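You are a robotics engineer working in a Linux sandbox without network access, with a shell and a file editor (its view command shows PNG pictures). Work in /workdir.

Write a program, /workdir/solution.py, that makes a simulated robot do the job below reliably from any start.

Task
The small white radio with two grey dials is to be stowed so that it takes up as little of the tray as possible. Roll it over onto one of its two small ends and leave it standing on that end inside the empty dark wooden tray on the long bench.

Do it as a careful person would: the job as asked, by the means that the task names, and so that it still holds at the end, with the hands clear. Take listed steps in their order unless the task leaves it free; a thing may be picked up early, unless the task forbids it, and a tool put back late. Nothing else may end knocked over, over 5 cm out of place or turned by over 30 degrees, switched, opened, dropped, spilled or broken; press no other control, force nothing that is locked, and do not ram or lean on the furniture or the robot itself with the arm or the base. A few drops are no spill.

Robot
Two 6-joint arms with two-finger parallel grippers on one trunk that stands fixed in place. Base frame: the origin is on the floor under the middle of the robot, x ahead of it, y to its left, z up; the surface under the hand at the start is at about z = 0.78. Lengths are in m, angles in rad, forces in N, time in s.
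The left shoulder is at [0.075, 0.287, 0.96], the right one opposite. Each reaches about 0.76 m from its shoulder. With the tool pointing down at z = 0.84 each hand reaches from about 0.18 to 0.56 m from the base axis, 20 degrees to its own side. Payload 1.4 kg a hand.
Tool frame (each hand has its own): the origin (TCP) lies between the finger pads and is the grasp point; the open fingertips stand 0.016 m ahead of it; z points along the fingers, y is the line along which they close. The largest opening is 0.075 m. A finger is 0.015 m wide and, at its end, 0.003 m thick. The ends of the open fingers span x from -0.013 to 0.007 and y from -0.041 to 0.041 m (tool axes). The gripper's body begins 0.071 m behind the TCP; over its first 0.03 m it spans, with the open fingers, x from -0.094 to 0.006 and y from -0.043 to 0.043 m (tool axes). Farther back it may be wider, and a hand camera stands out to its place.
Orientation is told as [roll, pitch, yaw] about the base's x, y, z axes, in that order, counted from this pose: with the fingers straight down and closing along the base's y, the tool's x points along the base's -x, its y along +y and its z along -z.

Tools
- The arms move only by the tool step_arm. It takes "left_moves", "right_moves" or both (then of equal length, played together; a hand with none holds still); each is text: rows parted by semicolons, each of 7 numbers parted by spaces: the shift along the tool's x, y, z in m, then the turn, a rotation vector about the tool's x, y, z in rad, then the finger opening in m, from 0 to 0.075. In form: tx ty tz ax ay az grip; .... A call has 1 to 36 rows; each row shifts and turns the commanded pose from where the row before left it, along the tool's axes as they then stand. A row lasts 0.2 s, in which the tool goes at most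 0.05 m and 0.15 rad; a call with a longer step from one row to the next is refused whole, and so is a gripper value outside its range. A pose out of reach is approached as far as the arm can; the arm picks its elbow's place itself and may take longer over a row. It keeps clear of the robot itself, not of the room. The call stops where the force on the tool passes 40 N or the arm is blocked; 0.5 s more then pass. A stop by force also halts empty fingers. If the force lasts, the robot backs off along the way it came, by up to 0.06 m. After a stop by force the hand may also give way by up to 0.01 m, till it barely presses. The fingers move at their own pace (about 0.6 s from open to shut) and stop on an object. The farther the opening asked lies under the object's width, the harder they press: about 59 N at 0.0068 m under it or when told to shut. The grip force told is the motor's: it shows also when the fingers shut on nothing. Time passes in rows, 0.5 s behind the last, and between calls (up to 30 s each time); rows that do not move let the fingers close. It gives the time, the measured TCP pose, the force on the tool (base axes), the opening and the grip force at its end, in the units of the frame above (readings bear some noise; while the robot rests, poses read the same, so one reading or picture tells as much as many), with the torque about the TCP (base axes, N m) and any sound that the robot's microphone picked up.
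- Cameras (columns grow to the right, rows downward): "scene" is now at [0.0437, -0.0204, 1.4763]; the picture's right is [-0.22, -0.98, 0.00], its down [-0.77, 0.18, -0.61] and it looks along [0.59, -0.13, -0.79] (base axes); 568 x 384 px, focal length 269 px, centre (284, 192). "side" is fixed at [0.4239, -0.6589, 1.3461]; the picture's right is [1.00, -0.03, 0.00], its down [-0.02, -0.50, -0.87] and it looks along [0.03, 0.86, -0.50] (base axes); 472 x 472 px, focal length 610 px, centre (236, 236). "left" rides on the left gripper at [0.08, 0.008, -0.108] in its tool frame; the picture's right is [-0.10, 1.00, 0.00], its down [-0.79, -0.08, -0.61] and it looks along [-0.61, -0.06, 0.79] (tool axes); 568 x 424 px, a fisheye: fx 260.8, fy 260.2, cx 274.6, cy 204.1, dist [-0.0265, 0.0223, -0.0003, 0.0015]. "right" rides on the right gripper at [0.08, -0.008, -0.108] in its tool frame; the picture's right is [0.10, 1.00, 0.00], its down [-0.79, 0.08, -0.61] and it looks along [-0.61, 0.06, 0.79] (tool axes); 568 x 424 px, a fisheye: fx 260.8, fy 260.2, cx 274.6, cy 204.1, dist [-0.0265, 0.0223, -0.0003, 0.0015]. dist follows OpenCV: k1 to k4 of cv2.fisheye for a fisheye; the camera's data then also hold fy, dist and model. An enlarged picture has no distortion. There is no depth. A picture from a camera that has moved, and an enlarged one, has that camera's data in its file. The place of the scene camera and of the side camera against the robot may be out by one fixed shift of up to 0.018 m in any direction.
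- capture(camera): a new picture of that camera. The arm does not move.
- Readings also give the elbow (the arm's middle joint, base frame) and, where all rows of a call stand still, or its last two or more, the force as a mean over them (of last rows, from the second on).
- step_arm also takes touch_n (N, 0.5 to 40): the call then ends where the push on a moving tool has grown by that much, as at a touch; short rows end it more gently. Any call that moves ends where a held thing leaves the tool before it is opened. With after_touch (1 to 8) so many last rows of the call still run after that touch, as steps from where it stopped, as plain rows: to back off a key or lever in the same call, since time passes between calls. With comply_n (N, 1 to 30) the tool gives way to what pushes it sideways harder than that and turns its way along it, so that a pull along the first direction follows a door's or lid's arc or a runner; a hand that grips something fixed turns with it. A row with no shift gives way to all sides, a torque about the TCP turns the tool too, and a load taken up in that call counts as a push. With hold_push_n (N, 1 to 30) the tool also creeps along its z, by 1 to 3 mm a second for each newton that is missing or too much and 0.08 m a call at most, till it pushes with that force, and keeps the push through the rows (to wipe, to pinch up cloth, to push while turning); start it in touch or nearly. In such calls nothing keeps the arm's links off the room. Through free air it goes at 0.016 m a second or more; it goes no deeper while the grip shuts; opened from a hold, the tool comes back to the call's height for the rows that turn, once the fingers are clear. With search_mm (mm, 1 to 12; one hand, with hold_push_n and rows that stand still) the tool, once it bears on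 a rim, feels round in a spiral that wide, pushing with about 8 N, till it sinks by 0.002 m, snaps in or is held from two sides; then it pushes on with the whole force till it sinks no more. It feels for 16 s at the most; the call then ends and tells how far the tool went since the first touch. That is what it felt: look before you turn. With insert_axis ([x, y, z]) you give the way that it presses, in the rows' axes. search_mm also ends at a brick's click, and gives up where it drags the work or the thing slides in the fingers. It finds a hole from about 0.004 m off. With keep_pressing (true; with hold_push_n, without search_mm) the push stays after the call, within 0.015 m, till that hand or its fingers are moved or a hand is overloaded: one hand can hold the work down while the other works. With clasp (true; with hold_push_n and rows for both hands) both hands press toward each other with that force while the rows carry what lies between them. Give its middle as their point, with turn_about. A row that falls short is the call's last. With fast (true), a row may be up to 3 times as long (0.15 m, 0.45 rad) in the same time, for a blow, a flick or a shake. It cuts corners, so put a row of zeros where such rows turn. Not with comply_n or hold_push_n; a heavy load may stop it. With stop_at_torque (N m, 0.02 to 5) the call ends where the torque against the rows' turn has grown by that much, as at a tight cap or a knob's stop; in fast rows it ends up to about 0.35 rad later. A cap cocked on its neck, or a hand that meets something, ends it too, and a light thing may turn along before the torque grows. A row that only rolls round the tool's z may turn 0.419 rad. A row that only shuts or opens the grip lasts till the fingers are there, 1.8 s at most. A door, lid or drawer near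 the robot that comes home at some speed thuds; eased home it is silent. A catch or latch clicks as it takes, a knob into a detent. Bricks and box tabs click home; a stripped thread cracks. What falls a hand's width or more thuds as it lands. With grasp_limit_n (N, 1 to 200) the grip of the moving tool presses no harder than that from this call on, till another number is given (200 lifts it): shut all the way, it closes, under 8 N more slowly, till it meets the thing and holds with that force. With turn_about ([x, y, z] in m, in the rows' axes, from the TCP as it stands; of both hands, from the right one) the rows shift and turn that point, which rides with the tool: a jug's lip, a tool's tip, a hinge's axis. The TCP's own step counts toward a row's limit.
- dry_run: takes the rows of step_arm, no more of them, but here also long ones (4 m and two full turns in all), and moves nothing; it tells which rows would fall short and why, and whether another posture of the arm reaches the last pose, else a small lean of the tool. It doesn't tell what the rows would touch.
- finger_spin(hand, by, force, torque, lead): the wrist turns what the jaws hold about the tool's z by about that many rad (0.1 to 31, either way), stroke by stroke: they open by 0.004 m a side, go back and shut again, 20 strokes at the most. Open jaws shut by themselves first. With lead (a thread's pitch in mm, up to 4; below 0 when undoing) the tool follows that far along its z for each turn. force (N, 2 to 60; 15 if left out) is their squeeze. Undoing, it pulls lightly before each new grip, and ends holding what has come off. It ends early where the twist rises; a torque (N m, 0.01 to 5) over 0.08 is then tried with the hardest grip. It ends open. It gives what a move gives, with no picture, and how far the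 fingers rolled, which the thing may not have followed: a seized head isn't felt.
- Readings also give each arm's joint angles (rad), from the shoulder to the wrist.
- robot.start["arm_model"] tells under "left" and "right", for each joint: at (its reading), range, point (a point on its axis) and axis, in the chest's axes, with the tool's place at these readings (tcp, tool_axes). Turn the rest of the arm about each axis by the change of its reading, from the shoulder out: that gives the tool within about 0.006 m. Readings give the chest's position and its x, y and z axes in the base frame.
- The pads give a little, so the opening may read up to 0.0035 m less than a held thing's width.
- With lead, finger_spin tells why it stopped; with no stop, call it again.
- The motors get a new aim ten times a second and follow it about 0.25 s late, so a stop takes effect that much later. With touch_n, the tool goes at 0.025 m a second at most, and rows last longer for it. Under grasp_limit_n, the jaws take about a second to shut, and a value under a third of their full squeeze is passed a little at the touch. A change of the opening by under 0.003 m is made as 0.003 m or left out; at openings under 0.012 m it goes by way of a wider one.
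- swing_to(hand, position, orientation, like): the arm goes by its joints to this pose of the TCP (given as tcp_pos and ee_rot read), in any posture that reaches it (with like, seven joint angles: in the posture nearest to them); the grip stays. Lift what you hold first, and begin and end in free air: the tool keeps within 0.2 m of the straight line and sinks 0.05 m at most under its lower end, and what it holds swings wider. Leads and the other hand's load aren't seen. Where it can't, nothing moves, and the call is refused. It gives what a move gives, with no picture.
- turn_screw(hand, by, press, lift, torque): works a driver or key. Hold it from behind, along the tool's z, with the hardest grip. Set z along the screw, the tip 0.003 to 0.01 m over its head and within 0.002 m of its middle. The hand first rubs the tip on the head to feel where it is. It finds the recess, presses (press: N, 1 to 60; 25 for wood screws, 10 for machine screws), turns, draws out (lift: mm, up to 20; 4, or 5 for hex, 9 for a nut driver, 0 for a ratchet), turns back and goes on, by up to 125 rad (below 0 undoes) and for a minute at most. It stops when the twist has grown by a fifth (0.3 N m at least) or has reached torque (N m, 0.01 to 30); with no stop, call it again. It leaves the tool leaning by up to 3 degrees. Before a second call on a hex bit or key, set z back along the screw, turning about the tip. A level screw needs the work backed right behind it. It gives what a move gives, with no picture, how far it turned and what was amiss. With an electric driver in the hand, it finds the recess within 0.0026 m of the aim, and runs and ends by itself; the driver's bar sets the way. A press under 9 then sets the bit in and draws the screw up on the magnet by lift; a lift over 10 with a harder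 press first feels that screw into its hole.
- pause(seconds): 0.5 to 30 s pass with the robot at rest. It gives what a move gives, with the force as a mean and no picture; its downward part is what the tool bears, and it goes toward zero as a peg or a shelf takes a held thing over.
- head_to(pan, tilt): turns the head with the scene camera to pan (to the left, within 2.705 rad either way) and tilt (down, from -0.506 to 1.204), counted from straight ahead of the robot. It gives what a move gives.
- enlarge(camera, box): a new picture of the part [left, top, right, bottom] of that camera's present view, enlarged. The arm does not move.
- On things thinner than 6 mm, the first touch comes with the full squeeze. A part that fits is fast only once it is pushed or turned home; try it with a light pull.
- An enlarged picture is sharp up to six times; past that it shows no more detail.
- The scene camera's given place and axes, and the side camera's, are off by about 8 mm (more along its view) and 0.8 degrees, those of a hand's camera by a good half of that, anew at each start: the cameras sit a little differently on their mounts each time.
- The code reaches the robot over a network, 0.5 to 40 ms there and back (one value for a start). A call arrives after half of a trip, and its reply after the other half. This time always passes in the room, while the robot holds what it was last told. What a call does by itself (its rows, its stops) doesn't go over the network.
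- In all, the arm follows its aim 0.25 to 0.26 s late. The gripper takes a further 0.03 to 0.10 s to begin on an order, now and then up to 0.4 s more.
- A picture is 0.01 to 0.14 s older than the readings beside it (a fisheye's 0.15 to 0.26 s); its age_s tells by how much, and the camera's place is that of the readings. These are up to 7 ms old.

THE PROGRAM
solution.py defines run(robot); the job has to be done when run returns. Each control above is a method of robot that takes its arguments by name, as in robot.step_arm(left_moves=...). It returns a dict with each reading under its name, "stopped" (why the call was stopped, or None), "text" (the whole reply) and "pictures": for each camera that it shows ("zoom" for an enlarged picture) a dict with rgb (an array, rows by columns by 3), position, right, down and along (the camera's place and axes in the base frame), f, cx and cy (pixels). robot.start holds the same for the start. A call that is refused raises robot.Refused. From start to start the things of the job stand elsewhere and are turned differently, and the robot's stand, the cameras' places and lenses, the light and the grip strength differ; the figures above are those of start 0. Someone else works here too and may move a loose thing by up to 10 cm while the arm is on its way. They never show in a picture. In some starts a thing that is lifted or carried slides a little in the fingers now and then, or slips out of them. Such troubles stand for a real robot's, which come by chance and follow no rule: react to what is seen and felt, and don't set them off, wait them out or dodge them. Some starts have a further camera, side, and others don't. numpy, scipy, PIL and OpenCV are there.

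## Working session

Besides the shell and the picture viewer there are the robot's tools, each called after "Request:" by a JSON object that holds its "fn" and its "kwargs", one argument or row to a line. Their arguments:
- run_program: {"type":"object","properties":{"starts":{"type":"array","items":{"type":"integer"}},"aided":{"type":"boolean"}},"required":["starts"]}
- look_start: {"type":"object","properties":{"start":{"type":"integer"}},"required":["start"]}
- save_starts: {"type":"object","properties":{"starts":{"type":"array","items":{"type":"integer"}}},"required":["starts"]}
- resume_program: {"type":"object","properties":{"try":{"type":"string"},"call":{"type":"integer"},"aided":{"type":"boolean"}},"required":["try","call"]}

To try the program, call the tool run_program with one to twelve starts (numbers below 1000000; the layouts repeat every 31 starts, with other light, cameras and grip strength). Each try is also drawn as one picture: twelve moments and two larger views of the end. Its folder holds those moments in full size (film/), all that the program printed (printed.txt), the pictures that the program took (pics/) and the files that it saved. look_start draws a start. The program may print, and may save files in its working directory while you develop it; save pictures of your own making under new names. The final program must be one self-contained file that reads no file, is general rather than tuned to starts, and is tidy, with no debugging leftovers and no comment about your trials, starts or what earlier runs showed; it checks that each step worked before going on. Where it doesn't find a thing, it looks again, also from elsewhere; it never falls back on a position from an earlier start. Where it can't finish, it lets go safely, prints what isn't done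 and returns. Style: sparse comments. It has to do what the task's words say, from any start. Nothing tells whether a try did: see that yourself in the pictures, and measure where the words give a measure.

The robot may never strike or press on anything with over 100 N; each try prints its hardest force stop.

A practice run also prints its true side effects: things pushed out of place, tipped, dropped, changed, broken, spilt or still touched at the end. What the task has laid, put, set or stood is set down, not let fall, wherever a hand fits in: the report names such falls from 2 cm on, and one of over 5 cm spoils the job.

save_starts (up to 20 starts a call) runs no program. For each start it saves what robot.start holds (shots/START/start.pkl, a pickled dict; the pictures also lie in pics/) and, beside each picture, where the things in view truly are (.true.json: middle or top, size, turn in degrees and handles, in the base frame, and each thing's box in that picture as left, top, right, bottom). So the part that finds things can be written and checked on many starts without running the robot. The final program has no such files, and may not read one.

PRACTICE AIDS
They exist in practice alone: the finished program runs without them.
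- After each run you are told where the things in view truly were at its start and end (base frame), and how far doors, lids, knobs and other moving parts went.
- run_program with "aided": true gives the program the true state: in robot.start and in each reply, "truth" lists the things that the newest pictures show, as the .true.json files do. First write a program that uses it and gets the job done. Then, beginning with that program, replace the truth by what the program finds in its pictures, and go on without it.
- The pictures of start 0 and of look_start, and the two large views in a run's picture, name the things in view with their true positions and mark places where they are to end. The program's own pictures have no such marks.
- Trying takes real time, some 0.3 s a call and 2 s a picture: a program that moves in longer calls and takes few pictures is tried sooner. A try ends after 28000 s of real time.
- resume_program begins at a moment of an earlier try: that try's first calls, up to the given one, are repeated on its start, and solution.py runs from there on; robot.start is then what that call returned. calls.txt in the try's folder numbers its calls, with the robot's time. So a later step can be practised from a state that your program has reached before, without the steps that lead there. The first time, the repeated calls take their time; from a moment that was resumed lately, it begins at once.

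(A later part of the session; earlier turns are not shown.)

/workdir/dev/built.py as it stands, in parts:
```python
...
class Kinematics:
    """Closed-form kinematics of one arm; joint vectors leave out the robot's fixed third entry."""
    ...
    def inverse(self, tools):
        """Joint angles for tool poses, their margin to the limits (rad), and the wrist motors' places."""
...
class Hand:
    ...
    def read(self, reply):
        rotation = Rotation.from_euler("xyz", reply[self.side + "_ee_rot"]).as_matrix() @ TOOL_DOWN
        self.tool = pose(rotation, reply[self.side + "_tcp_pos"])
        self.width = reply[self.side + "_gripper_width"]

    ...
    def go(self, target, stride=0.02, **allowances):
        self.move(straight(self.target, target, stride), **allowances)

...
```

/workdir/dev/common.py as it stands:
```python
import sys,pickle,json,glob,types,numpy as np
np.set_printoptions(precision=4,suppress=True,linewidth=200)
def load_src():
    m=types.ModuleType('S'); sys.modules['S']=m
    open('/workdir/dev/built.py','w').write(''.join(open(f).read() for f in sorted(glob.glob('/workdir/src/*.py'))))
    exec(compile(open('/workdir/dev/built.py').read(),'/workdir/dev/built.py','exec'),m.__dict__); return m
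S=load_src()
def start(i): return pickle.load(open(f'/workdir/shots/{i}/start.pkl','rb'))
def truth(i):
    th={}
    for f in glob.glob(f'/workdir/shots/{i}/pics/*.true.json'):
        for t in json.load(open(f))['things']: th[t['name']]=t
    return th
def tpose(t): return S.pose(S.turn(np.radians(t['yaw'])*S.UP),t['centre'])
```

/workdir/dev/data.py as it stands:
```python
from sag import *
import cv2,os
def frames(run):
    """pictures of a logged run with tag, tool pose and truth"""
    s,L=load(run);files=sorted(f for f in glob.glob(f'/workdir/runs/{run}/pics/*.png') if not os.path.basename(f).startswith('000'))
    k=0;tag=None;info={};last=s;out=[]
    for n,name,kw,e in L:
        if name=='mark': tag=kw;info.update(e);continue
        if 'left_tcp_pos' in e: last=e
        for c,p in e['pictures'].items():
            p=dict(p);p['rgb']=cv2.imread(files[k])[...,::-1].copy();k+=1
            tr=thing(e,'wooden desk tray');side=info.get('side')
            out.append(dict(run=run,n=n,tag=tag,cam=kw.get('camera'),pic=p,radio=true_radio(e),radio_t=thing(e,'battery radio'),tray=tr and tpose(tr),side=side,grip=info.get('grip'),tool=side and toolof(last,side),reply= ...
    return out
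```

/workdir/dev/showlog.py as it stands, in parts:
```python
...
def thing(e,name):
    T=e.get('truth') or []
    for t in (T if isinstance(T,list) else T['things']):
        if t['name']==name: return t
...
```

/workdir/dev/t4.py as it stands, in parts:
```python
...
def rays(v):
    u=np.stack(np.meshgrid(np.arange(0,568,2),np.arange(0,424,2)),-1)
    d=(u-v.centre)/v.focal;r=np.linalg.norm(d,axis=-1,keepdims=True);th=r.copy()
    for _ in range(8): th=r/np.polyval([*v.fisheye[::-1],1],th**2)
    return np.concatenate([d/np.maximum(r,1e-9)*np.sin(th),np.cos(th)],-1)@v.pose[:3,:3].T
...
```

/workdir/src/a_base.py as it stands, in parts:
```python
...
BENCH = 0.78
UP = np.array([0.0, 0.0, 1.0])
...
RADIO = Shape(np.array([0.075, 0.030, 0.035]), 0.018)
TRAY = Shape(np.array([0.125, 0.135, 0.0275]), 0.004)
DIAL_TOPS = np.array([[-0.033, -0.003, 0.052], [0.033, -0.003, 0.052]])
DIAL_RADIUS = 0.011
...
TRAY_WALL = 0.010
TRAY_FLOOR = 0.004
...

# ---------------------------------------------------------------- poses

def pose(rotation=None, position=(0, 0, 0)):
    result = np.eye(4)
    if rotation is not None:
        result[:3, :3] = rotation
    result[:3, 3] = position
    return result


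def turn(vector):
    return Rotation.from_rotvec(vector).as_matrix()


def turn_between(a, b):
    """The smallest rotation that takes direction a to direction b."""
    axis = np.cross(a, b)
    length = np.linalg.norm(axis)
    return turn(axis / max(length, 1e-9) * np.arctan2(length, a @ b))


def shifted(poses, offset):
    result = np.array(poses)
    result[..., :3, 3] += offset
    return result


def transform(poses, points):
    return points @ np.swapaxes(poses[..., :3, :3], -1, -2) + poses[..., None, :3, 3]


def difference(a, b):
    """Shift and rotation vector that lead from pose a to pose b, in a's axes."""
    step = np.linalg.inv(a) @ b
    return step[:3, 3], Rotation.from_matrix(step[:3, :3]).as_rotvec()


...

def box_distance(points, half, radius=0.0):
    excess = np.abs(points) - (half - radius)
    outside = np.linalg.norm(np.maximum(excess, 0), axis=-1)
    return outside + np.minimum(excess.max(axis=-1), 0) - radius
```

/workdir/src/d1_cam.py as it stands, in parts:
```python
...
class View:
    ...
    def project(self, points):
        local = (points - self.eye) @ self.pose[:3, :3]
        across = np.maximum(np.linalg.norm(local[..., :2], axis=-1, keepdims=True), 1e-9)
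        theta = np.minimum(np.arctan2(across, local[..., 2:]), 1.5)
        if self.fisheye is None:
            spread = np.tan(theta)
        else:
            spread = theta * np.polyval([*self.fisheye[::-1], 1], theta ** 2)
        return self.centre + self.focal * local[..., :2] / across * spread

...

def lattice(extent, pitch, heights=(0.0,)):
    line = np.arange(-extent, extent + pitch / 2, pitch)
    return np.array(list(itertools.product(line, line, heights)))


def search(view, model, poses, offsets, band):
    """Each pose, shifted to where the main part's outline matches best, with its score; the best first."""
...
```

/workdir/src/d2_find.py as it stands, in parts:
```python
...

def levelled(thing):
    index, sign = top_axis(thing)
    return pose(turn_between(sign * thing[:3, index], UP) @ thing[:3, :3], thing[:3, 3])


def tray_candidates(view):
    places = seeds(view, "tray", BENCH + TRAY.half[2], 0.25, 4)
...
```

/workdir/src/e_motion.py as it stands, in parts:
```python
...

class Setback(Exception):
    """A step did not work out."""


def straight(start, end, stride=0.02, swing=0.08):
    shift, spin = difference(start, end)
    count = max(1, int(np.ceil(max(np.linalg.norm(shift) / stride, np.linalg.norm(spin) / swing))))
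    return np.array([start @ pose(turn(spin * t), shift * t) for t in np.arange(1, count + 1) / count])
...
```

```bash
cd /workdir; cat > src/c_plan.py <<'EOF'


# ---------------------------------------------------------------- planning

def hand_spheres():
    """Spheres (x, y, z, radius) in the tool frame that cover the open hand and its camera."""
    finger = [(0.005, 0.040, 0.014, 0.003), (-0.011, 0.040, 0.014, 0.003), (0.003, 0.043, -0.010, 0.005),
              (-0.025, 0.042, -0.008, 0.004), (0.001, 0.047, -0.035, 0.008), (-0.045, 0.046, -0.033, 0.007),
              (0.0, 0.054, -0.060, 0.010), (-0.045, 0.054, -0.058, 0.010), (-0.088, 0.052, -0.058, 0.009)]
    body = [(x, y, -0.086, 0.015) for x in (-0.007, -0.032, -0.057, -0.082) for y in (0.0, 0.03)]
    rest = [(-0.044, 0, -0.125, 0.033), (-0.044, 0, -0.17, 0.035), (0.088, 0, -0.118, 0.026),
            (0.055, 0, -0.122, 0.012), (0.02, 0, -0.125, 0.012)]
    mirrored = [(x, -y, z, r) for x, y, z, r in finger + body if y]
    return np.array(finger + body + rest + mirrored)


HAND = hand_spheres()
CAMERA = np.array([[0.08, 0.0, -0.108]])
RADIO_CORNERS = np.array(list(itertools.product((-1, 1), repeat=3))) * (RADIO.half - RADIO.radius)
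RADIO_SPHERES = np.vstack([RADIO_CORNERS, RADIO_CORNERS * [0.33, 1, 1], DIAL_TOPS - RADIO.radius * UP])
MOUNT = (np.array([0.0, 0.0, 0.45]), np.array([0.15, 0.45, 0.45]))
RIM = BENCH + 2 * TRAY.half[2]
CARRY_HEIGHT = RIM + 0.03
STANDOFF = 0.085

# `grip` is the tool's pose in the radio's frame, `goal` the pose in which the radio is to be left.
Plan = namedtuple("Plan", "side grip goal score")


def radio_distance(points):
    """Distance of points, given in the radio's frame, from the radio and its dials."""
    distance = box_distance(points, RADIO.half, RADIO.radius)
    for top in DIAL_TOPS:
        radial = np.linalg.norm(points[..., :2] - top[:2], axis=-1) - DIAL_RADIUS
        axial = np.abs(points[..., 2] - top[2] + 0.01) - 0.01
        distance = np.minimum(distance, np.hypot(np.maximum(radial, 0), np.maximum(axial, 0))
                              + np.minimum(np.maximum(radial, axial), 0))
    return distance


def inside_tray(tray, points):
    """How far points lie inside the tray's walls, seen from above."""
    return -box_distance(local(tray, points)[..., :2], TRAY.half[:2] - TRAY_WALL)


def wall_distance(tray, points):
    above = local(tray, points)[..., 2] - TRAY.half[2]
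    beside = np.abs(inside_tray(tray, points) + TRAY_WALL / 2) - TRAY_WALL / 2
    return np.hypot(np.maximum(above, 0), np.maximum(beside, 0)) + np.minimum(np.maximum(above, beside), 0)


def underside(radios):
    return transform(radios, RADIO_SPHERES)[..., 2].min(-1) - RADIO.radius


def top_axis(radio):
    """Index and sign of the radio's own axis that points up."""
    index = int(np.argmax(np.abs(radio[2, :3])))
    return index, np.sign(radio[2, index])


def backed_off(tools, distance=STANDOFF):
    return shifted(tools, -distance * tools[..., :3, 2])


def lookout(grasp):
    return shifted(backed_off(grasp), 0.04 * UP)


def raised(tools, grip):
    """The tool poses, moved up or down so that the hand and the radio in it just pass over the tray."""
    hand = (transform(tools, HAND[:, :3])[..., 2] - HAND[:, 3]).min(-1)
    lowest = np.minimum(underside(tools @ np.linalg.inv(grip)), hand)
    return shifted(tools, (CARRY_HEIGHT - lowest)[..., None] * UP)


class Room:
    """Tray and radio on the bench. `clutter` tells for points how likely something else stands there."""

    def __init__(self, tray, radio, clutter):
        self.tray, self.radio, self.clutter = tray, radio, clutter

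    def floor(self, points):
        return BENCH + TRAY_FLOOR * (inside_tray(self.tray, points) > 0)

    def distance(self, points):
        return np.min([wall_distance(self.tray, points), box_distance(points - MOUNT[0], MOUNT[1]),
                       points[..., 2] - self.floor(points)], axis=0)

    def ease(self, arm, tools):
        """1 where the arm has ample room in its joints and around the hand, 0 or less where it has none."""
        _, margin, motors = arm.inverse(tools)
        hand = (self.distance(transform(tools, HAND[:, :3])) - HAND[:, 3]).min(-1)
        clearance = np.minimum(hand, self.distance(motors).min(-1) - 0.045)
        return np.minimum(np.minimum(margin / 0.25, clearance / 0.03), 1)

    def route(self, arm, start, end):
        """A path for the empty hand, arched just enough to pass over radio and tray."""
        path = arm.path(start, end)
        along = np.arange(1, len(path) + 1) / len(path)
        arch = np.minimum(1, 4 * np.minimum(along, 1 - along))[:, None] * UP

        def merit(rise):
            tools = shifted(path, rise * arch)
            room = radio_distance(local(self.radio, transform(tools, HAND[:, :3]))) - HAND[:, 3]
            return -np.sum((1 - np.minimum(self.ease(arm, tools), room.min(-1) / 0.05)) ** 2) - rise

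        return shifted(path, max(np.arange(0, 0.13, 0.02), key=merit) * arch)


def grips(radio):
    """Tool poses in the radio's frame that keep off the dials, each with the end to go on top and a merit."""
    index, sign = top_axis(radio)
    axes = np.eye(3)
    closing = axes[2] if index == 1 else axes[1]
    if index == 0:
        sides = [(sign, face * axes[2], np.radians(np.arange(20, 91, 10))) for face in (-1, 1)]
    else:
        sides = [(end, sign * axes[index], np.radians(np.arange(0, 76, 5))) for end in (-1, 1)]
    beside = np.abs(HAND[:, 1]) > 0.035
    for end, near, leans in sides:
        for lean, flip, offset in itertools.product(leans, (-1, 1), (0.0, 0.01, 0.02, 0.03, 0.04)):
            z = -np.cos(lean) * near - np.sin(lean) * end * axes[0]
            y = flip * closing
            grip = pose(np.column_stack([np.cross(y, z), y, z]), end * offset * axes[0] + 0.004 * near)
            sweep = transform(np.array([backed_off(grip, d) for d in (0, 0.02, 0.04)]), HAND[:, :3])
            room = radio_distance(sweep) - HAND[:, 3]
            if room[:, ~beside].min() > 0.014 and room[:, beside].min() > 0.001:
                yield grip, end, -6 * offset


def standing_goals(room, end):
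    """Poses of the radio on its end inside the tray, with a merit for lying near the middle."""
    upright = turn_between(np.array([end, 0.0, 0.0]), UP)
    offsets = lattice(0.05, 0.025, [TRAY_FLOOR + RADIO.half[0] - TRAY.half[2]])
    turns = [turn(yaw * UP) @ upright for yaw in np.radians(np.arange(0, 360, 10))]
    goals = [pose(rotation, place) for place in transform(room.tray, offsets) for rotation in turns]
    return np.array(goals), np.repeat(-4 * np.linalg.norm(offsets[:, :2], axis=1), len(turns))


def grasp_rating(arm, room, radio, grip):
    """The ease of a grasp, and a merit for a free view and for keeping away from clutter."""
    grasp = radio @ grip
    tools = np.array([grasp, backed_off(grasp, 0.04), backed_off(grasp), lookout(grasp), raised(grasp, grip)])
    sight = np.linspace(transform(grasp, CAMERA)[0], radio[:3, 3], 20)
    blocked = wall_distance(room.tray, sight).min() < 0.005
    return room.ease(arm, tools).min(), -0.3 * blocked - 3 * room.clutter(transform(tools, HAND[:, :3])).mean()


def best_goal(arm, room, grip, goals, merits, cap=1.0):
    """The goal that is easiest to reach with this grip, its ease and its score."""
    reachable = arm.inverse(goals @ grip)[1] > 0
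    if not reachable.any():
        return None, -1.0, -np.inf
    goals, merits = goals[reachable], merits[reachable]
    tools = goals @ grip
    eases = np.min([room.ease(arm, stage) for stage in (tools, raised(tools, grip), backed_off(tools))], axis=0)
    scores = np.minimum(eases, cap) + 0.2 * eases + merits
    best = np.argmax(scores)
    return goals[best], eases[best], scores[best]


def direct_plans(arms, room, radio):
    """Ways to take the radio and stand it in the tray in one go."""
    goals = {end: standing_goals(room, end) for end in (-1, 1)}
    for grip, end, grip_merit in grips(radio):
        camera_above = end * grip[0, 0] > 0
        for side, arm in arms.items():
            taking, merit = grasp_rating(arm, room, radio, grip)
            if taking > 0:
                goal, placing, score = best_goal(arm, room, grip, *goals[end], cap=taking)
                if placing > 0:
                    yield Plan(side, grip, goal, score + 0.2 * taking + merit + grip_merit + 0.4 * camera_above), taking, placing, camera_above, merit
EOF
python - <<'EOF'
p='src/a_base.py';s=open(p).read()
s=s.replace('''def difference(a, b):''','''def local(frame, points):
    return (points - frame[:3, 3]) @ frame[:3, :3]


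def difference(a, b):''')
s=s.replace('''def box_distance(''','''def lattice(extent, pitch, heights=(0.0,)):
    line = np.arange(-extent, extent + pitch / 2, pitch)
    return np.array(list(itertools.product(line, line, heights)))


def box_distance(''')
open(p,'w').write(s)
p='src/d1_cam.py';s=open(p).read()
s=s.replace('''def lattice(extent, pitch, heights=(0.0,)):
    line = np.arange(-extent, extent + pitch / 2, pitch)
    return np.array(list(itertools.product(line, line, heights)))


''','')
s=s.replace('''        local = (points - self.eye) @ self.pose[:3, :3]
        across = np.maximum(np.linalg.norm(local[..., :2], axis=-1, keepdims=True), 1e-9)
        theta = np.minimum(np.arctan2(across, local[..., 2:]), 1.5)''','''        rays = local(self.pose, points)
        across = np.maximum(np.linalg.norm(rays[..., :2], axis=-1, keepdims=True), 1e-9)
        theta = np.minimum(np.arctan2(across, rays[..., 2:]), 1.5)''').replace("self.focal * local[..., :2] / across","self.focal * rays[..., :2] / across")
open(p,'w').write(s)
EOF
cd dev; nproc; cat > tplan.py <<'EOF'
from common import *
import time
from multiprocessing import Pool
def arms_of(s): return {k:S.Kinematics(s['arm_model'][k],np.array(s['chest position'])) for k in('left','right')}
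def desc(p,radio):
    P=p[0];G=radio@P.grip;L=P.goal@P.grip
    return f"{P.side[0]} lean {np.degrees(np.arccos(-G[2,2])):3.0f} off {abs(P.grip[0,3]):.2f} take {p[1]:.2f} place {p[2]:.2f} above {int(p[3])} merit {p[4]:.1f} score {P.score:.2f}"
def case(a):
    i,k=a;rng=np.random.default_rng(i*100+k);s=start(i);t=truth(i);tray=tpose(t['wooden desk tray']);R=tpose(t['battery radio'])
    if k:
        for _ in range(100):
            d=rng.uniform(.04,.1);an=rng.uniform(0,6.28);R2=S.shifted(R,[d*np.cos(an),d*np.sin(an),0])
            if S.inside_tray(tray,S.transform(R2,S.RADIO_SPHERES)).max()<-.035 and R2[0,3]<.65: break
        R=R2
    room=S.Room(tray,R,lambda p:np.zeros(p.shape[:-1]))
    ps=sorted(S.direct_plans(arms_of(s),room,R),key=lambda p:-p[0].score)
    return i,k,R[:2,3],ps[:1],R
if __name__=='__main__':
    with Pool(8) as P: res=P.map(case,[(i,k) for i in range(31) for k in range(6)])
    for i,k,xy,ps,R in res:
        if k==0 or not ps or min(ps[0][1:3])<.5 or not ps[0][3]: print(i,k,np.round(xy,2),round(np.degrees(np.arctan2(R[1,0],R[0,0]))),desc(ps[0],R) if ps else 'NONE')
EOF
time OMP_NUM_THREADS=1 python tplan.py
```

```text
2
0 0 [ 0.58 -0.12] -53 l lean  45 off 0.04 take 0.42 place 1.00 above 1 merit -0.3 score 0.57
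0 1 [ 0.65 -0.15] -53 NONE
1 0 [ 0.54 -0.07] 54 r lean  45 off 0.02 take 0.75 place 0.80 above 1 merit -0.0 score 1.12
2 0 [ 0.49 -0.14] 102 r lean  30 off 0.00 take 0.27 place 0.38 above 1 merit -0.0 score 0.70
2 4 [ 0.52 -0.2 ] 102 l lean  55 off 0.03 take 0.02 place 1.00 above 1 merit -0.0 score 0.44
2 5 [ 0.51 -0.04] 102 l lean  30 off 0.02 take 0.45 place 0.99 above 1 merit -0.0 score 0.82
3 0 [ 0.58 -0.04] 176 l lean  50 off 0.01 take 0.26 place 0.97 above 1 merit -0.0 score 0.75
4 0 [ 0.62 -0.06] -162 r lean  50 off 0.02 take 0.71 place 0.64 above 1 merit -0.0 score 0.91
4 3 [0.59 0.01] -162 l lean  45 off 0.04 take 0.43 place 1.00 above 1 merit -0.0 score 0.88
5 0 [ 0.5  -0.02] -40 l lean  25 off 0.03 take 0.71 place 0.86 above 1 merit -0.0 score 1.04
6 0 [ 0.52 -0.15] 153 r lean  30 off 0.01 take 0.71 place 0.71 above 1 merit -0.0 score 1.11
7 0 [ 0.55 -0.12] -46 r lean  30 off 0.02 take 0.54 place 0.56 above 1 merit -0.0 score 0.94
7 1 [ 0.64 -0.15] -46 r lean  45 off 0.02 take 0.07 place 1.00 above 0 merit -0.0 score 0.17
8 0 [ 0.52 -0.08] 109 l lean  30 off 0.04 take 0.56 place 0.58 above 1 merit -0.0 score 0.95
8 2 [ 0.55 -0.04] 109 l lean  35 off 0.03 take 0.32 place 0.98 above 1 merit -0.0 score 0.70
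8 4 [ 0.49 -0.16] 109 l lean  40 off 0.02 take 0.32 place 1.00 above 1 merit -0.0 score 0.76
8 5 [ 0.55 -0.05] 109 l lean  35 off 0.04 take 0.25 place 0.71 above 1 merit -0.0 score 0.60
9 0 [ 0.57 -0.16] -38 l lean  50 off 0.03 take 0.71 place 1.00 above 1 merit -0.0 score 1.28
10 0 [ 0.55 -0.06] 161 l lean  50 off 0.02 take 0.71 place 0.78 above 1 merit -0.0 score 1.29
11 0 [ 0.5  -0.03] 172 l lean  30 off 0.01 take 0.71 place 0.68 above 1 merit -0.0 score 1.09
11 2 [ 0.57 -0.01] 172 l lean  35 off 0.02 take 0.26 place 0.38 above 1 merit -0.0 score 0.67
12 0 [ 0.47 -0.13] 145 r lean  50 off 0.01 take 0.71 place 1.00 above 1 merit -0.0 score 1.30
13 0 [ 0.48 -0.11] 5 l lean  45 off 0.03 take 0.75 place 0.87 above 1 merit -0.0 score 1.30
14 0 [ 0.54 -0.2 ] -150 r lean  50 off 0.02 take 0.71 place 0.78 above 1 merit -0.0 score 1.29
15 0 [ 0.55 -0.1 ] -174 r lean  50 off 0.01 take 0.71 place 0.90 above 1 merit -0.0 score 1.24
16 0 [ 0.51 -0.18] 118 r lean  30 off 0.01 take 0.56 place 0.68 above 1 merit -0.0 score 0.94
16 2 [ 0.57 -0.11] 118 NONE
16 3 [ 0.55 -0.16] 118 NONE
17 0 [ 0.47 -0.14] -1 l lean  50 off 0.02 take 0.71 place 0.79 above 1 merit -0.0 score 1.30
17 3 [ 0.4  -0.08] -1 l lean  30 off 0.00 take 0.46 place 0.48 above 1 merit -0.0 score 0.91
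18 0 [ 0.48 -0.13] 90 r lean  50 off 0.01 take 0.71 place 0.77 above 1 merit -0.0 score 1.21
19 0 [ 0.54 -0.13] 148 r lean  30 off 0.02 take 0.71 place 1.00 above 1 merit -0.0 score 1.11
19 5 [ 0.6 -0.1] 148 r lean  35 off 0.04 take 0.28 place 0.57 above 1 merit -0.0 score 0.61
20 0 [ 0.62 -0.18] 149 r lean  35 off 0.02 take 0.72 place 0.79 above 1 merit -0.0 score 1.20
20 1 [ 0.64 -0.12] 149 NONE
20 2 [ 0.65 -0.13] 149 NONE
20 3 [ 0.62 -0.13] 149 NONE
20 4 [ 0.6  -0.11] 149 r lean  40 off 0.02 take 0.29 place 0.51 above 1 merit -0.0 score 0.74
21 0 [ 0.56 -0.15] 17 r lean  50 off 0.02 take 0.71 place 0.78 above 1 merit -0.0 score 1.29
22 0 [ 0.51 -0.19] 176 r lean  50 off 0.01 take 0.71 place 0.69 above 1 merit -0.0 score 1.21
23 0 [ 0.59 -0.16] -33 r lean  30 off 0.01 take 0.70 place 0.68 above 1 merit -0.0 score 1.15
23 3 [ 0.62 -0.1 ] -33 r lean  45 off 0.02 take 0.01 place 0.51 above 1 merit -0.0 score 0.39
24 0 [ 0.54 -0.04] -174 l lean  50 off 0.03 take 0.57 place 1.00 above 1 merit -0.0 score 1.10
24 1 [ 0.61 -0.01] -174 NONE
25 0 [ 0.51 -0.14] 32 r lean  50 off 0.01 take 0.71 place 1.00 above 1 merit -0.0 score 1.30
26 0 [ 0.54 -0.17] -156 r lean  50 off 0.02 take 0.71 place 0.76 above 1 merit -0.0 score 1.19
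27 0 [ 0.52 -0.11] 7 r lean  50 off 0.02 take 0.71 place 0.80 above 1 merit -0.0 score 1.30
28 0 [ 0.56 -0.21] -145 r lean  50 off 0.02 take 0.71 place 0.78 above 1 merit -0.0 score 1.29
29 0 [ 0.5  -0.23] -20 r lean  50 off 0.01 take 0.71 place 1.00 above 1 merit -0.0 score 1.26
30 0 [0.54 0.  ] -94 l lean  50 off 0.02 take 0.71 place 0.89 above 1 merit -0.0 score 1.32
30 1 [ 0.59 -0.08] -94 r lean  55 off 0.02 take 0.29 place 0.82 above 1 merit -0.0 score 0.79
30 4 [ 0.63 -0.  ] -94 NONE
30 5 [ 0.59 -0.01] -94 r lean  55 off 0.02 take 0.24 place 0.82 above 1 merit -0.0 score 0.73
real	0m46.966s
user	1m29.999s
sys	0m2.182s
```

```bash
cd /workdir; python - <<'EOF'
p='src/c_plan.py';s=open(p).read()
s=s[:s.index("def grasp_rating")]
s=s.replace("CARRY_HEIGHT = RIM + 0.03","CARRY_HEIGHT = RIM + 0.035")
s=s.replace("return np.minimum(np.minimum(margin / 0.25, clearance / 0.03), 1)","return np.minimum(np.minimum(margin / 0.25, (clearance - 0.005) / 0.022), 1)")
s=s.replace('''Plan = namedtuple("Plan", "side grip goal score")''','''Plan = namedtuple("Plan", "side grip goal ease score")''')
s+='''def grasp_rating(arm, room, radios, grip):
    """The ease of gripping radios so, and a merit for a free view and for keeping away from clutter."""
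    grasps = radios @ grip
    tools = np.array([grasps, backed_off(grasps, 0.04), backed_off(grasps), lookout(grasps), raised(grasps, grip)])
    sight = np.linspace(transform(grasps, CAMERA)[..., 0, :], radios[..., :3, 3], 20)
    blocked = wall_distance(room.tray, sight).min(0) < 0.005
    crowded = room.clutter(transform(tools[0], HAND[:, :3])).mean(-1)
    return room.ease(arm, tools).min(0), -0.3 * blocked - crowded


def place_ease(arm, room, goals, grip):
    tools = goals @ grip
    return room.ease(arm, np.array([tools, raised(tools, grip), backed_off(tools)])).min(0)


def best_goal(side, arm, room, grip, goals, merits, cap=1.0):
    """The plan with the goal that suits this grip best, or None. Ease counts up to `cap`."""
    reachable = arm.inverse(goals @ grip)[1] > 0
    if not reachable.any():
        return None
    goals, merits = goals[reachable], merits[reachable]
    eases = place_ease(arm, room, goals, grip)
    scores = np.minimum(eases, cap) + 0.2 * eases + merits
    best = np.argmax(np.where(eases > 0, scores, -np.inf))
    return Plan(side, grip, goals[best], min(eases[best], cap), scores[best]) if eases[best] > 0 else None


def plans(arms, room, goals_for):
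    """For each grip and arm that can take the radio, the best of the goals for the end that is gripped."""
    for grip, end, grip_merit in grips(room.radio):
        for side, arm in arms.items():
            ease, merit = grasp_rating(arm, room, room.radio, grip)
            plan = ease > 0 and best_goal(side, arm, room, grip, *goals_for[end], cap=ease)
            if plan:
                camera_on_top = (plan.goal @ grip)[2, 0] > 0
                yield plan._replace(score=plan.score + 0.2 * ease + merit + grip_merit + 0.4 * camera_on_top)


def handy_places(arms, room, standing):
    """Free places on the bench, rated by how easily the radio could be stood in the tray from there."""
    lying = levelled(room.radio)
    spots = lattice(0.28, 0.04) + [0.45, 0.0, BENCH + lying[2, 3] - underside(lying)]
    turns = [turn(yaw * UP) @ lying[:3, :3] for yaw in np.radians(np.arange(0, 360, 20))]
    places = np.array([pose(rotation, spot) for spot in spots if 0.3 < spot[0] < 0.6 for rotation in turns])
    around = transform(places, RADIO_SPHERES * 1.6) * [1, 1, 0] + BENCH * UP
    places = places[(inside_tray(room.tray, around).max(-1) < -0.04) & (room.clutter(around).max(-1) < 0.5)]
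    merits = np.full(len(places), -np.inf)
    for grip, end, grip_merit in grips(lying):
        for side, arm in arms.items():
            reachable = arm.inverse(places @ grip)[1] > 0.15
            finish = reachable.any() and end * grip[0, 0] > 0 and best_goal(side, arm, room, grip, *standing[end])
            if finish:
                ease, merit = grasp_rating(arm, room, places[reachable], grip)
                merit += np.where(np.minimum(ease, finish.ease) > AMPLE, np.minimum(ease, finish.ease), -np.inf)
                merits[reachable] = np.maximum(merits[reachable], merit + grip_merit)
    merits -= 2 * np.linalg.norm(places[:, :3, 3] - lying[:3, 3], axis=1)
    return places[np.isfinite(merits)], merits[np.isfinite(merits)]


def choose_plan(arms, room):
    """Straight into the tray where that is easy, else first to a handier place on the bench."""
    standing = {end: standing_goals(room, end) for end in (-1, 1)}
    options = list(plans(arms, room, standing))
    if not any(plan.ease > AMPLE for plan in options):
        handy = handy_places(arms, room, standing)
        options += plans(arms, room, {-1: handy, 1: handy})
    if not options:
        raise Setback("neither hand can get a grip on the radio where it lies")
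    return max(options, key=lambda plan: (plan.ease > AMPLE, plan.score))
'''
s=s.replace("STANDOFF = 0.085\n","STANDOFF = 0.085\nAMPLE = 0.3\n")
s=s.replace('''def backed_off(''','''def levelled(thing):
    index, sign = top_axis(thing)
    return pose(turn_between(sign * thing[:3, index], UP) @ thing[:3, :3], thing[:3, 3])


def backed_off(''')
open(p,'w').write(s)
p='src/d2_find.py';s=open(p).read()
s=s.replace('''def levelled(thing):
    index, sign = top_axis(thing)
    return pose(turn_between(sign * thing[:3, index], UP) @ thing[:3, :3], thing[:3, 3])


''','')
open(p,'w').write(s)
p='src/e_motion.py';s=open(p).read()
s=s.replace('''class Setback(Exception):
    """A step did not work out."""


''','')
open(p,'w').write(s)
p='src/a_base.py';s=open(p).read()
s=s.replace('''

# ---------------------------------------------------------------- poses''','''

class Setback(Exception):
    """A step did not work out."""


# ---------------------------------------------------------------- poses''')
open(p,'w').write(s)
EOF
cd dev; cat > tplan.py <<'EOF'
from common import *
import time
from multiprocessing import Pool
def arms_of(s): return {k:S.Kinematics(s['arm_model'][k],np.array(s['chest position'])) for k in('left','right')}
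yaw=lambda R:round(np.degrees(np.arctan2(R[1,0],R[0,0])))
def desc(P,radio):
    G=radio@P.grip;L=P.goal@P.grip
    return f"{P.side[0]} lean {np.degrees(np.arccos(-G[2,2])):3.0f} off {abs(P.grip[0,3]):.2f} ease {P.ease:.2f} score {P.score:.2f} "+(f"above {int(L[2,0]>0)}" if abs(P.goal[2,0])>.9 else f"RELAY to {np.round(P.goal[:2,3],2)} {yaw(P.goal)}")
def case(a):
    i,k=a;rng=np.random.default_rng(i*100+k);s=start(i);t=truth(i);tray=tpose(t['wooden desk tray']);R=tpose(t['battery radio'])
    if k:
        for _ in range(100):
            d=rng.uniform(.04,.1);an=rng.uniform(0,6.28);R2=S.shifted(R,[d*np.cos(an),d*np.sin(an),0])
            if S.inside_tray(tray,S.transform(R2,S.RADIO_SPHERES)).max()<-.035 and R2[0,3]<.65: break
        R=R2
    room=S.Room(tray,R,lambda p:np.zeros(p.shape[:-1]));t0=time.time()
    try: P=S.choose_plan(arms_of(s),room)
    except S.Setback: P=None
    return i,k,R[:2,3],P,R,time.time()-t0
if __name__=='__main__':
    with Pool(2) as P: res=P.map(case,[(i,k) for i in range(31) for k in range(6)],1)
    for i,k,xy,p,R,t in res:
        d=desc(p,R) if p else 'NONE'
        if not p or p.ease<.5 or 'above 1' not in d: print(i,k,np.round(xy,2),yaw(R),d,round(t,1))
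EOF
time OMP_NUM_THREADS=1 python tplan.py
```

```text
0 0 [ 0.58 -0.12] -53 l lean  45 off 0.04 ease 0.35 score 0.48 above 1 0.2
0 1 [ 0.65 -0.15] -53 NONE 3.2
0 5 [ 0.61 -0.21] -53 r lean  45 off 0.02 ease 0.40 score 0.84 above 1 0.4
2 0 [ 0.49 -0.14] 102 r lean  20 off 0.01 ease 0.35 score 0.38 above 0 0.7
2 3 [ 0.5  -0.09] 102 l lean  30 off 0.04 ease 0.40 score 0.71 above 1 0.7
2 4 [ 0.52 -0.2 ] 102 NONE 5.3
2 5 [ 0.51 -0.04] 102 l lean  30 off 0.02 ease 0.38 score 0.74 above 1 0.5
3 0 [ 0.58 -0.04] 176 r lean  30 off 0.03 ease 0.31 score 0.51 above 1 0.3
4 2 [ 0.6  -0.01] -162 l lean  50 off 0.04 ease 0.49 score 0.95 above 1 0.3
4 3 [0.59 0.01] -162 l lean  45 off 0.04 ease 0.36 score 0.79 above 1 0.3
6 3 [ 0.49 -0.12] 153 r lean  30 off 0.01 ease 0.46 score 0.88 above 1 0.3
7 1 [ 0.64 -0.15] -46 NONE 4.2
8 2 [ 0.55 -0.04] 109 l lean  35 off 0.03 ease 0.21 score 0.84 RELAY to [ 0.53 -0.04] -171 5.7
8 4 [ 0.49 -0.16] 109 r lean   5 off 0.00 ease 0.32 score 1.61 RELAY to [ 0.49 -0.16] 129 7.5
8 5 [ 0.55 -0.05] 109 l lean  35 off 0.04 ease 0.11 score 0.66 RELAY to [ 0.53 -0.04] -171 5.5
11 2 [ 0.57 -0.01] 172 r lean  35 off 0.02 ease 0.12 score 0.81 RELAY to [ 0.57 -0.04] 172 5.0
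16 2 [ 0.57 -0.11] 118 NONE 4.1
16 3 [ 0.55 -0.16] 118 NONE 4.0
17 3 [ 0.4  -0.08] -1 l lean  30 off 0.00 ease 0.41 score 0.83 above 1 0.5
19 5 [ 0.6 -0.1] 148 r lean  25 off 0.04 ease 0.13 score 0.99 RELAY to [ 0.53 -0.12] -92 4.5
20 1 [ 0.64 -0.12] 149 NONE 3.2
20 2 [ 0.65 -0.13] 149 NONE 3.2
20 3 [ 0.62 -0.13] 149 NONE 3.2
20 4 [ 0.6  -0.11] 149 r lean  40 off 0.02 ease 0.17 score 0.87 RELAY to [ 0.57 -0.12] -171 3.4
23 3 [ 0.62 -0.1 ] -33 r lean  30 off 0.04 ease 0.12 score 1.00 RELAY to [ 0.57 -0.08] 87 4.4
24 1 [ 0.61 -0.01] -174 NONE 4.2
30 1 [ 0.59 -0.08] -94 r lean  40 off 0.02 ease 0.42 score 0.58 above 0 0.3
30 4 [ 0.63 -0.  ] -94 NONE 5.4
30 5 [ 0.59 -0.01] -94 r lean  40 off 0.04 ease 0.49 score 0.54 above 0 0.3
real	1m23.260s
user	2m30.009s
sys	0m9.018s
```

```bash
cd /workdir/dev; cat > tnone.py <<'EOF'
from tplan import *
s=start(0);A=arms_of(s);print(A['right'].limits,A['right'].upper,A['right'].fore,A['right'].drop,A['right'].base)
for i,xy,yw in ((0,(.65,-.15),-53),(2,(.52,-.2),102),(2,(.49,-.14),102),(16,(.57,-.11),118),(24,(.61,-.01),-174),(30,(.63,0),-94),(3,(.58,-.04),176)):
    s=start(i);t=truth(i);tray=tpose(t['wooden desk tray']);R=S.pose(S.turn(np.radians(yw)*S.UP),[*xy,.815]);room=S.Room(tray,R,lambda p:np.zeros(p.shape[:-1]))
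    out=[]
    for g,end,m in S.grips(R):
        for side,arm in arms_of(s).items():
            G=R@g;T=np.array([G,S.backed_off(G,.04),S.backed_off(G),S.lookout(G),S.raised(G,g)]);e=room.ease(arm,T)
            out.append((e.min(),side,round(np.degrees(np.arccos(-G[2,2]))),g[0,3],np.round(e,2),np.round(arm.inverse(T)[0][np.argmin(e)],2)))
    print(i,xy,yw,np.round(tray[:2,3],2))
    for o in sorted(out,key=lambda o:-o[0])[:2]: print('   ',*o[1:])
from data import *
for r in ('007_start2','007_start4','007_start5'):
    print(r,[(f['tag'],f['radio_t']['centre'][:2],f['radio_t']['yaw'],f['tool'] is not None and np.round(f['tool'][:3,3],2).tolist()) for f in frames(r) if f['tag'] in('overview','pre','near') and f['radio_t']])
EOF
python tnone.py
```

```text
[[-2.5831  3.0194]
 [-1.5359  2.0595]
 [ 0.0349  3.0543]
 [-1.5359  1.5359]
 [ 0.0349  3.1067]
 [-2.0595  2.0595]] 0.2639611133568356 0.25222059501369404 0.07404024772288875 [ 0.0602 -0.2999  0.96  ]
0 (0.65, -0.15) -53 [0.45 0.1 ]
    left 60 -0.04 [-0.79  0.31  1.    1.   -0.9 ] [ 0.58  1.35  0.24  0.53  1.27 -0.18]
    left 65 -0.04 [-1.18 -0.41  0.46  1.    0.73] [ 0.57  1.26  0.86 -0.09  1.25 -0.15]
2 (0.52, -0.2) 102 [0.31 0.12]
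    right 0 0.04 [ 0.77  1.    0.66 -0.11  0.57] [0.21 0.89 0.69 1.56 1.57 1.57]
    right 0 -0.04 [ 0.77  1.    0.66 -0.11  0.57] [ 0.22  0.89  0.69  1.56  1.57 -1.56]
2 (0.49, -0.14) 102 [0.31 0.12]
    right 10 0.0 [0.7  1.   1.   0.42 1.  ] [0.17 0.77 0.95 1.43 1.4  1.53]
    right 15 -0.01 [0.67 1.   1.   0.42 1.  ] [0.1  0.79 0.95 1.43 1.31 1.46]
16 (0.57, -0.11) 118 [0.39 0.1 ]
    left 40 0.04 [-0.44  1.    1.    1.   -0.63] [ 0.6   1.18  0.39  0.94  1.27 -0.38]
    left 45 0.04 [-0.78  0.8   1.    1.    1.  ] [ 0.58  1.05  1.04  0.33  1.23 -0.37]
24 (0.61, -0.01) -174 [0.45 0.15]
    left 50 0.01 [-0.37 -0.42  0.84  1.    1.  ] [0.67 0.95 1.16 0.33 2.14 0.56]
    right 50 0.01 [-0.37 -0.42  0.84  1.    1.  ] [0.59 0.81 1.43 0.09 1.94 0.33]
30 (0.63, 0) -94 [0.33 0.14]
    right 65 0.02 [-1.37 -0.61 -0.32 -0.48 -0.76] [0.2  1.56 0.45 0.62 0.51 2.14]
    right 65 0.03 [-1.37 -0.61 -0.49 -0.66 -0.68] [0.18 1.54 0.48 0.63 0.5  2.11]
3 (0.58, -0.04) 176 [0.45 0.15]
    right 30 0.03 [0.34 0.65 1.   1.   1.  ] [0.54 0.99 1.04 0.67 1.86 0.54]
    right 30 0.04 [0.32 0.62 1.   1.   1.  ] [0.55 0.95 1.12 0.64 1.86 0.55]
007_start2 [('overview', [0.494, -0.135], 102.0, False), ('pre', [0.563, -0.095], 101.0, [0.51, -0.2, 0.89]), ('pre', [0.563, -0.095], 101.0, [0.55, -0.0, 0.88]), ('near', [0.563, -0.095], 101.0, [0.55, -0.02, 0.86])]
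007_start4 [('overview', [0.625, -0.059], -162.0, False), ('pre', [0.625, -0.059], -162.0, [0.54, -0.09, 0.87]), ('near', [0.542, -0.081], -162.0, [0.57, -0.08, 0.86])]
007_start5 [('overview', [0.496, -0.02], -40.0, False), ('pre', [0.514, -0.084], -38.0, [0.45, 0.02, 0.9]), ('pre', [0.514, -0.084], -38.0, [0.45, -0.03, 0.88]), ('near', [0.514, -0.084], -38.0, [0.47, -0.05, 0.86])]
```

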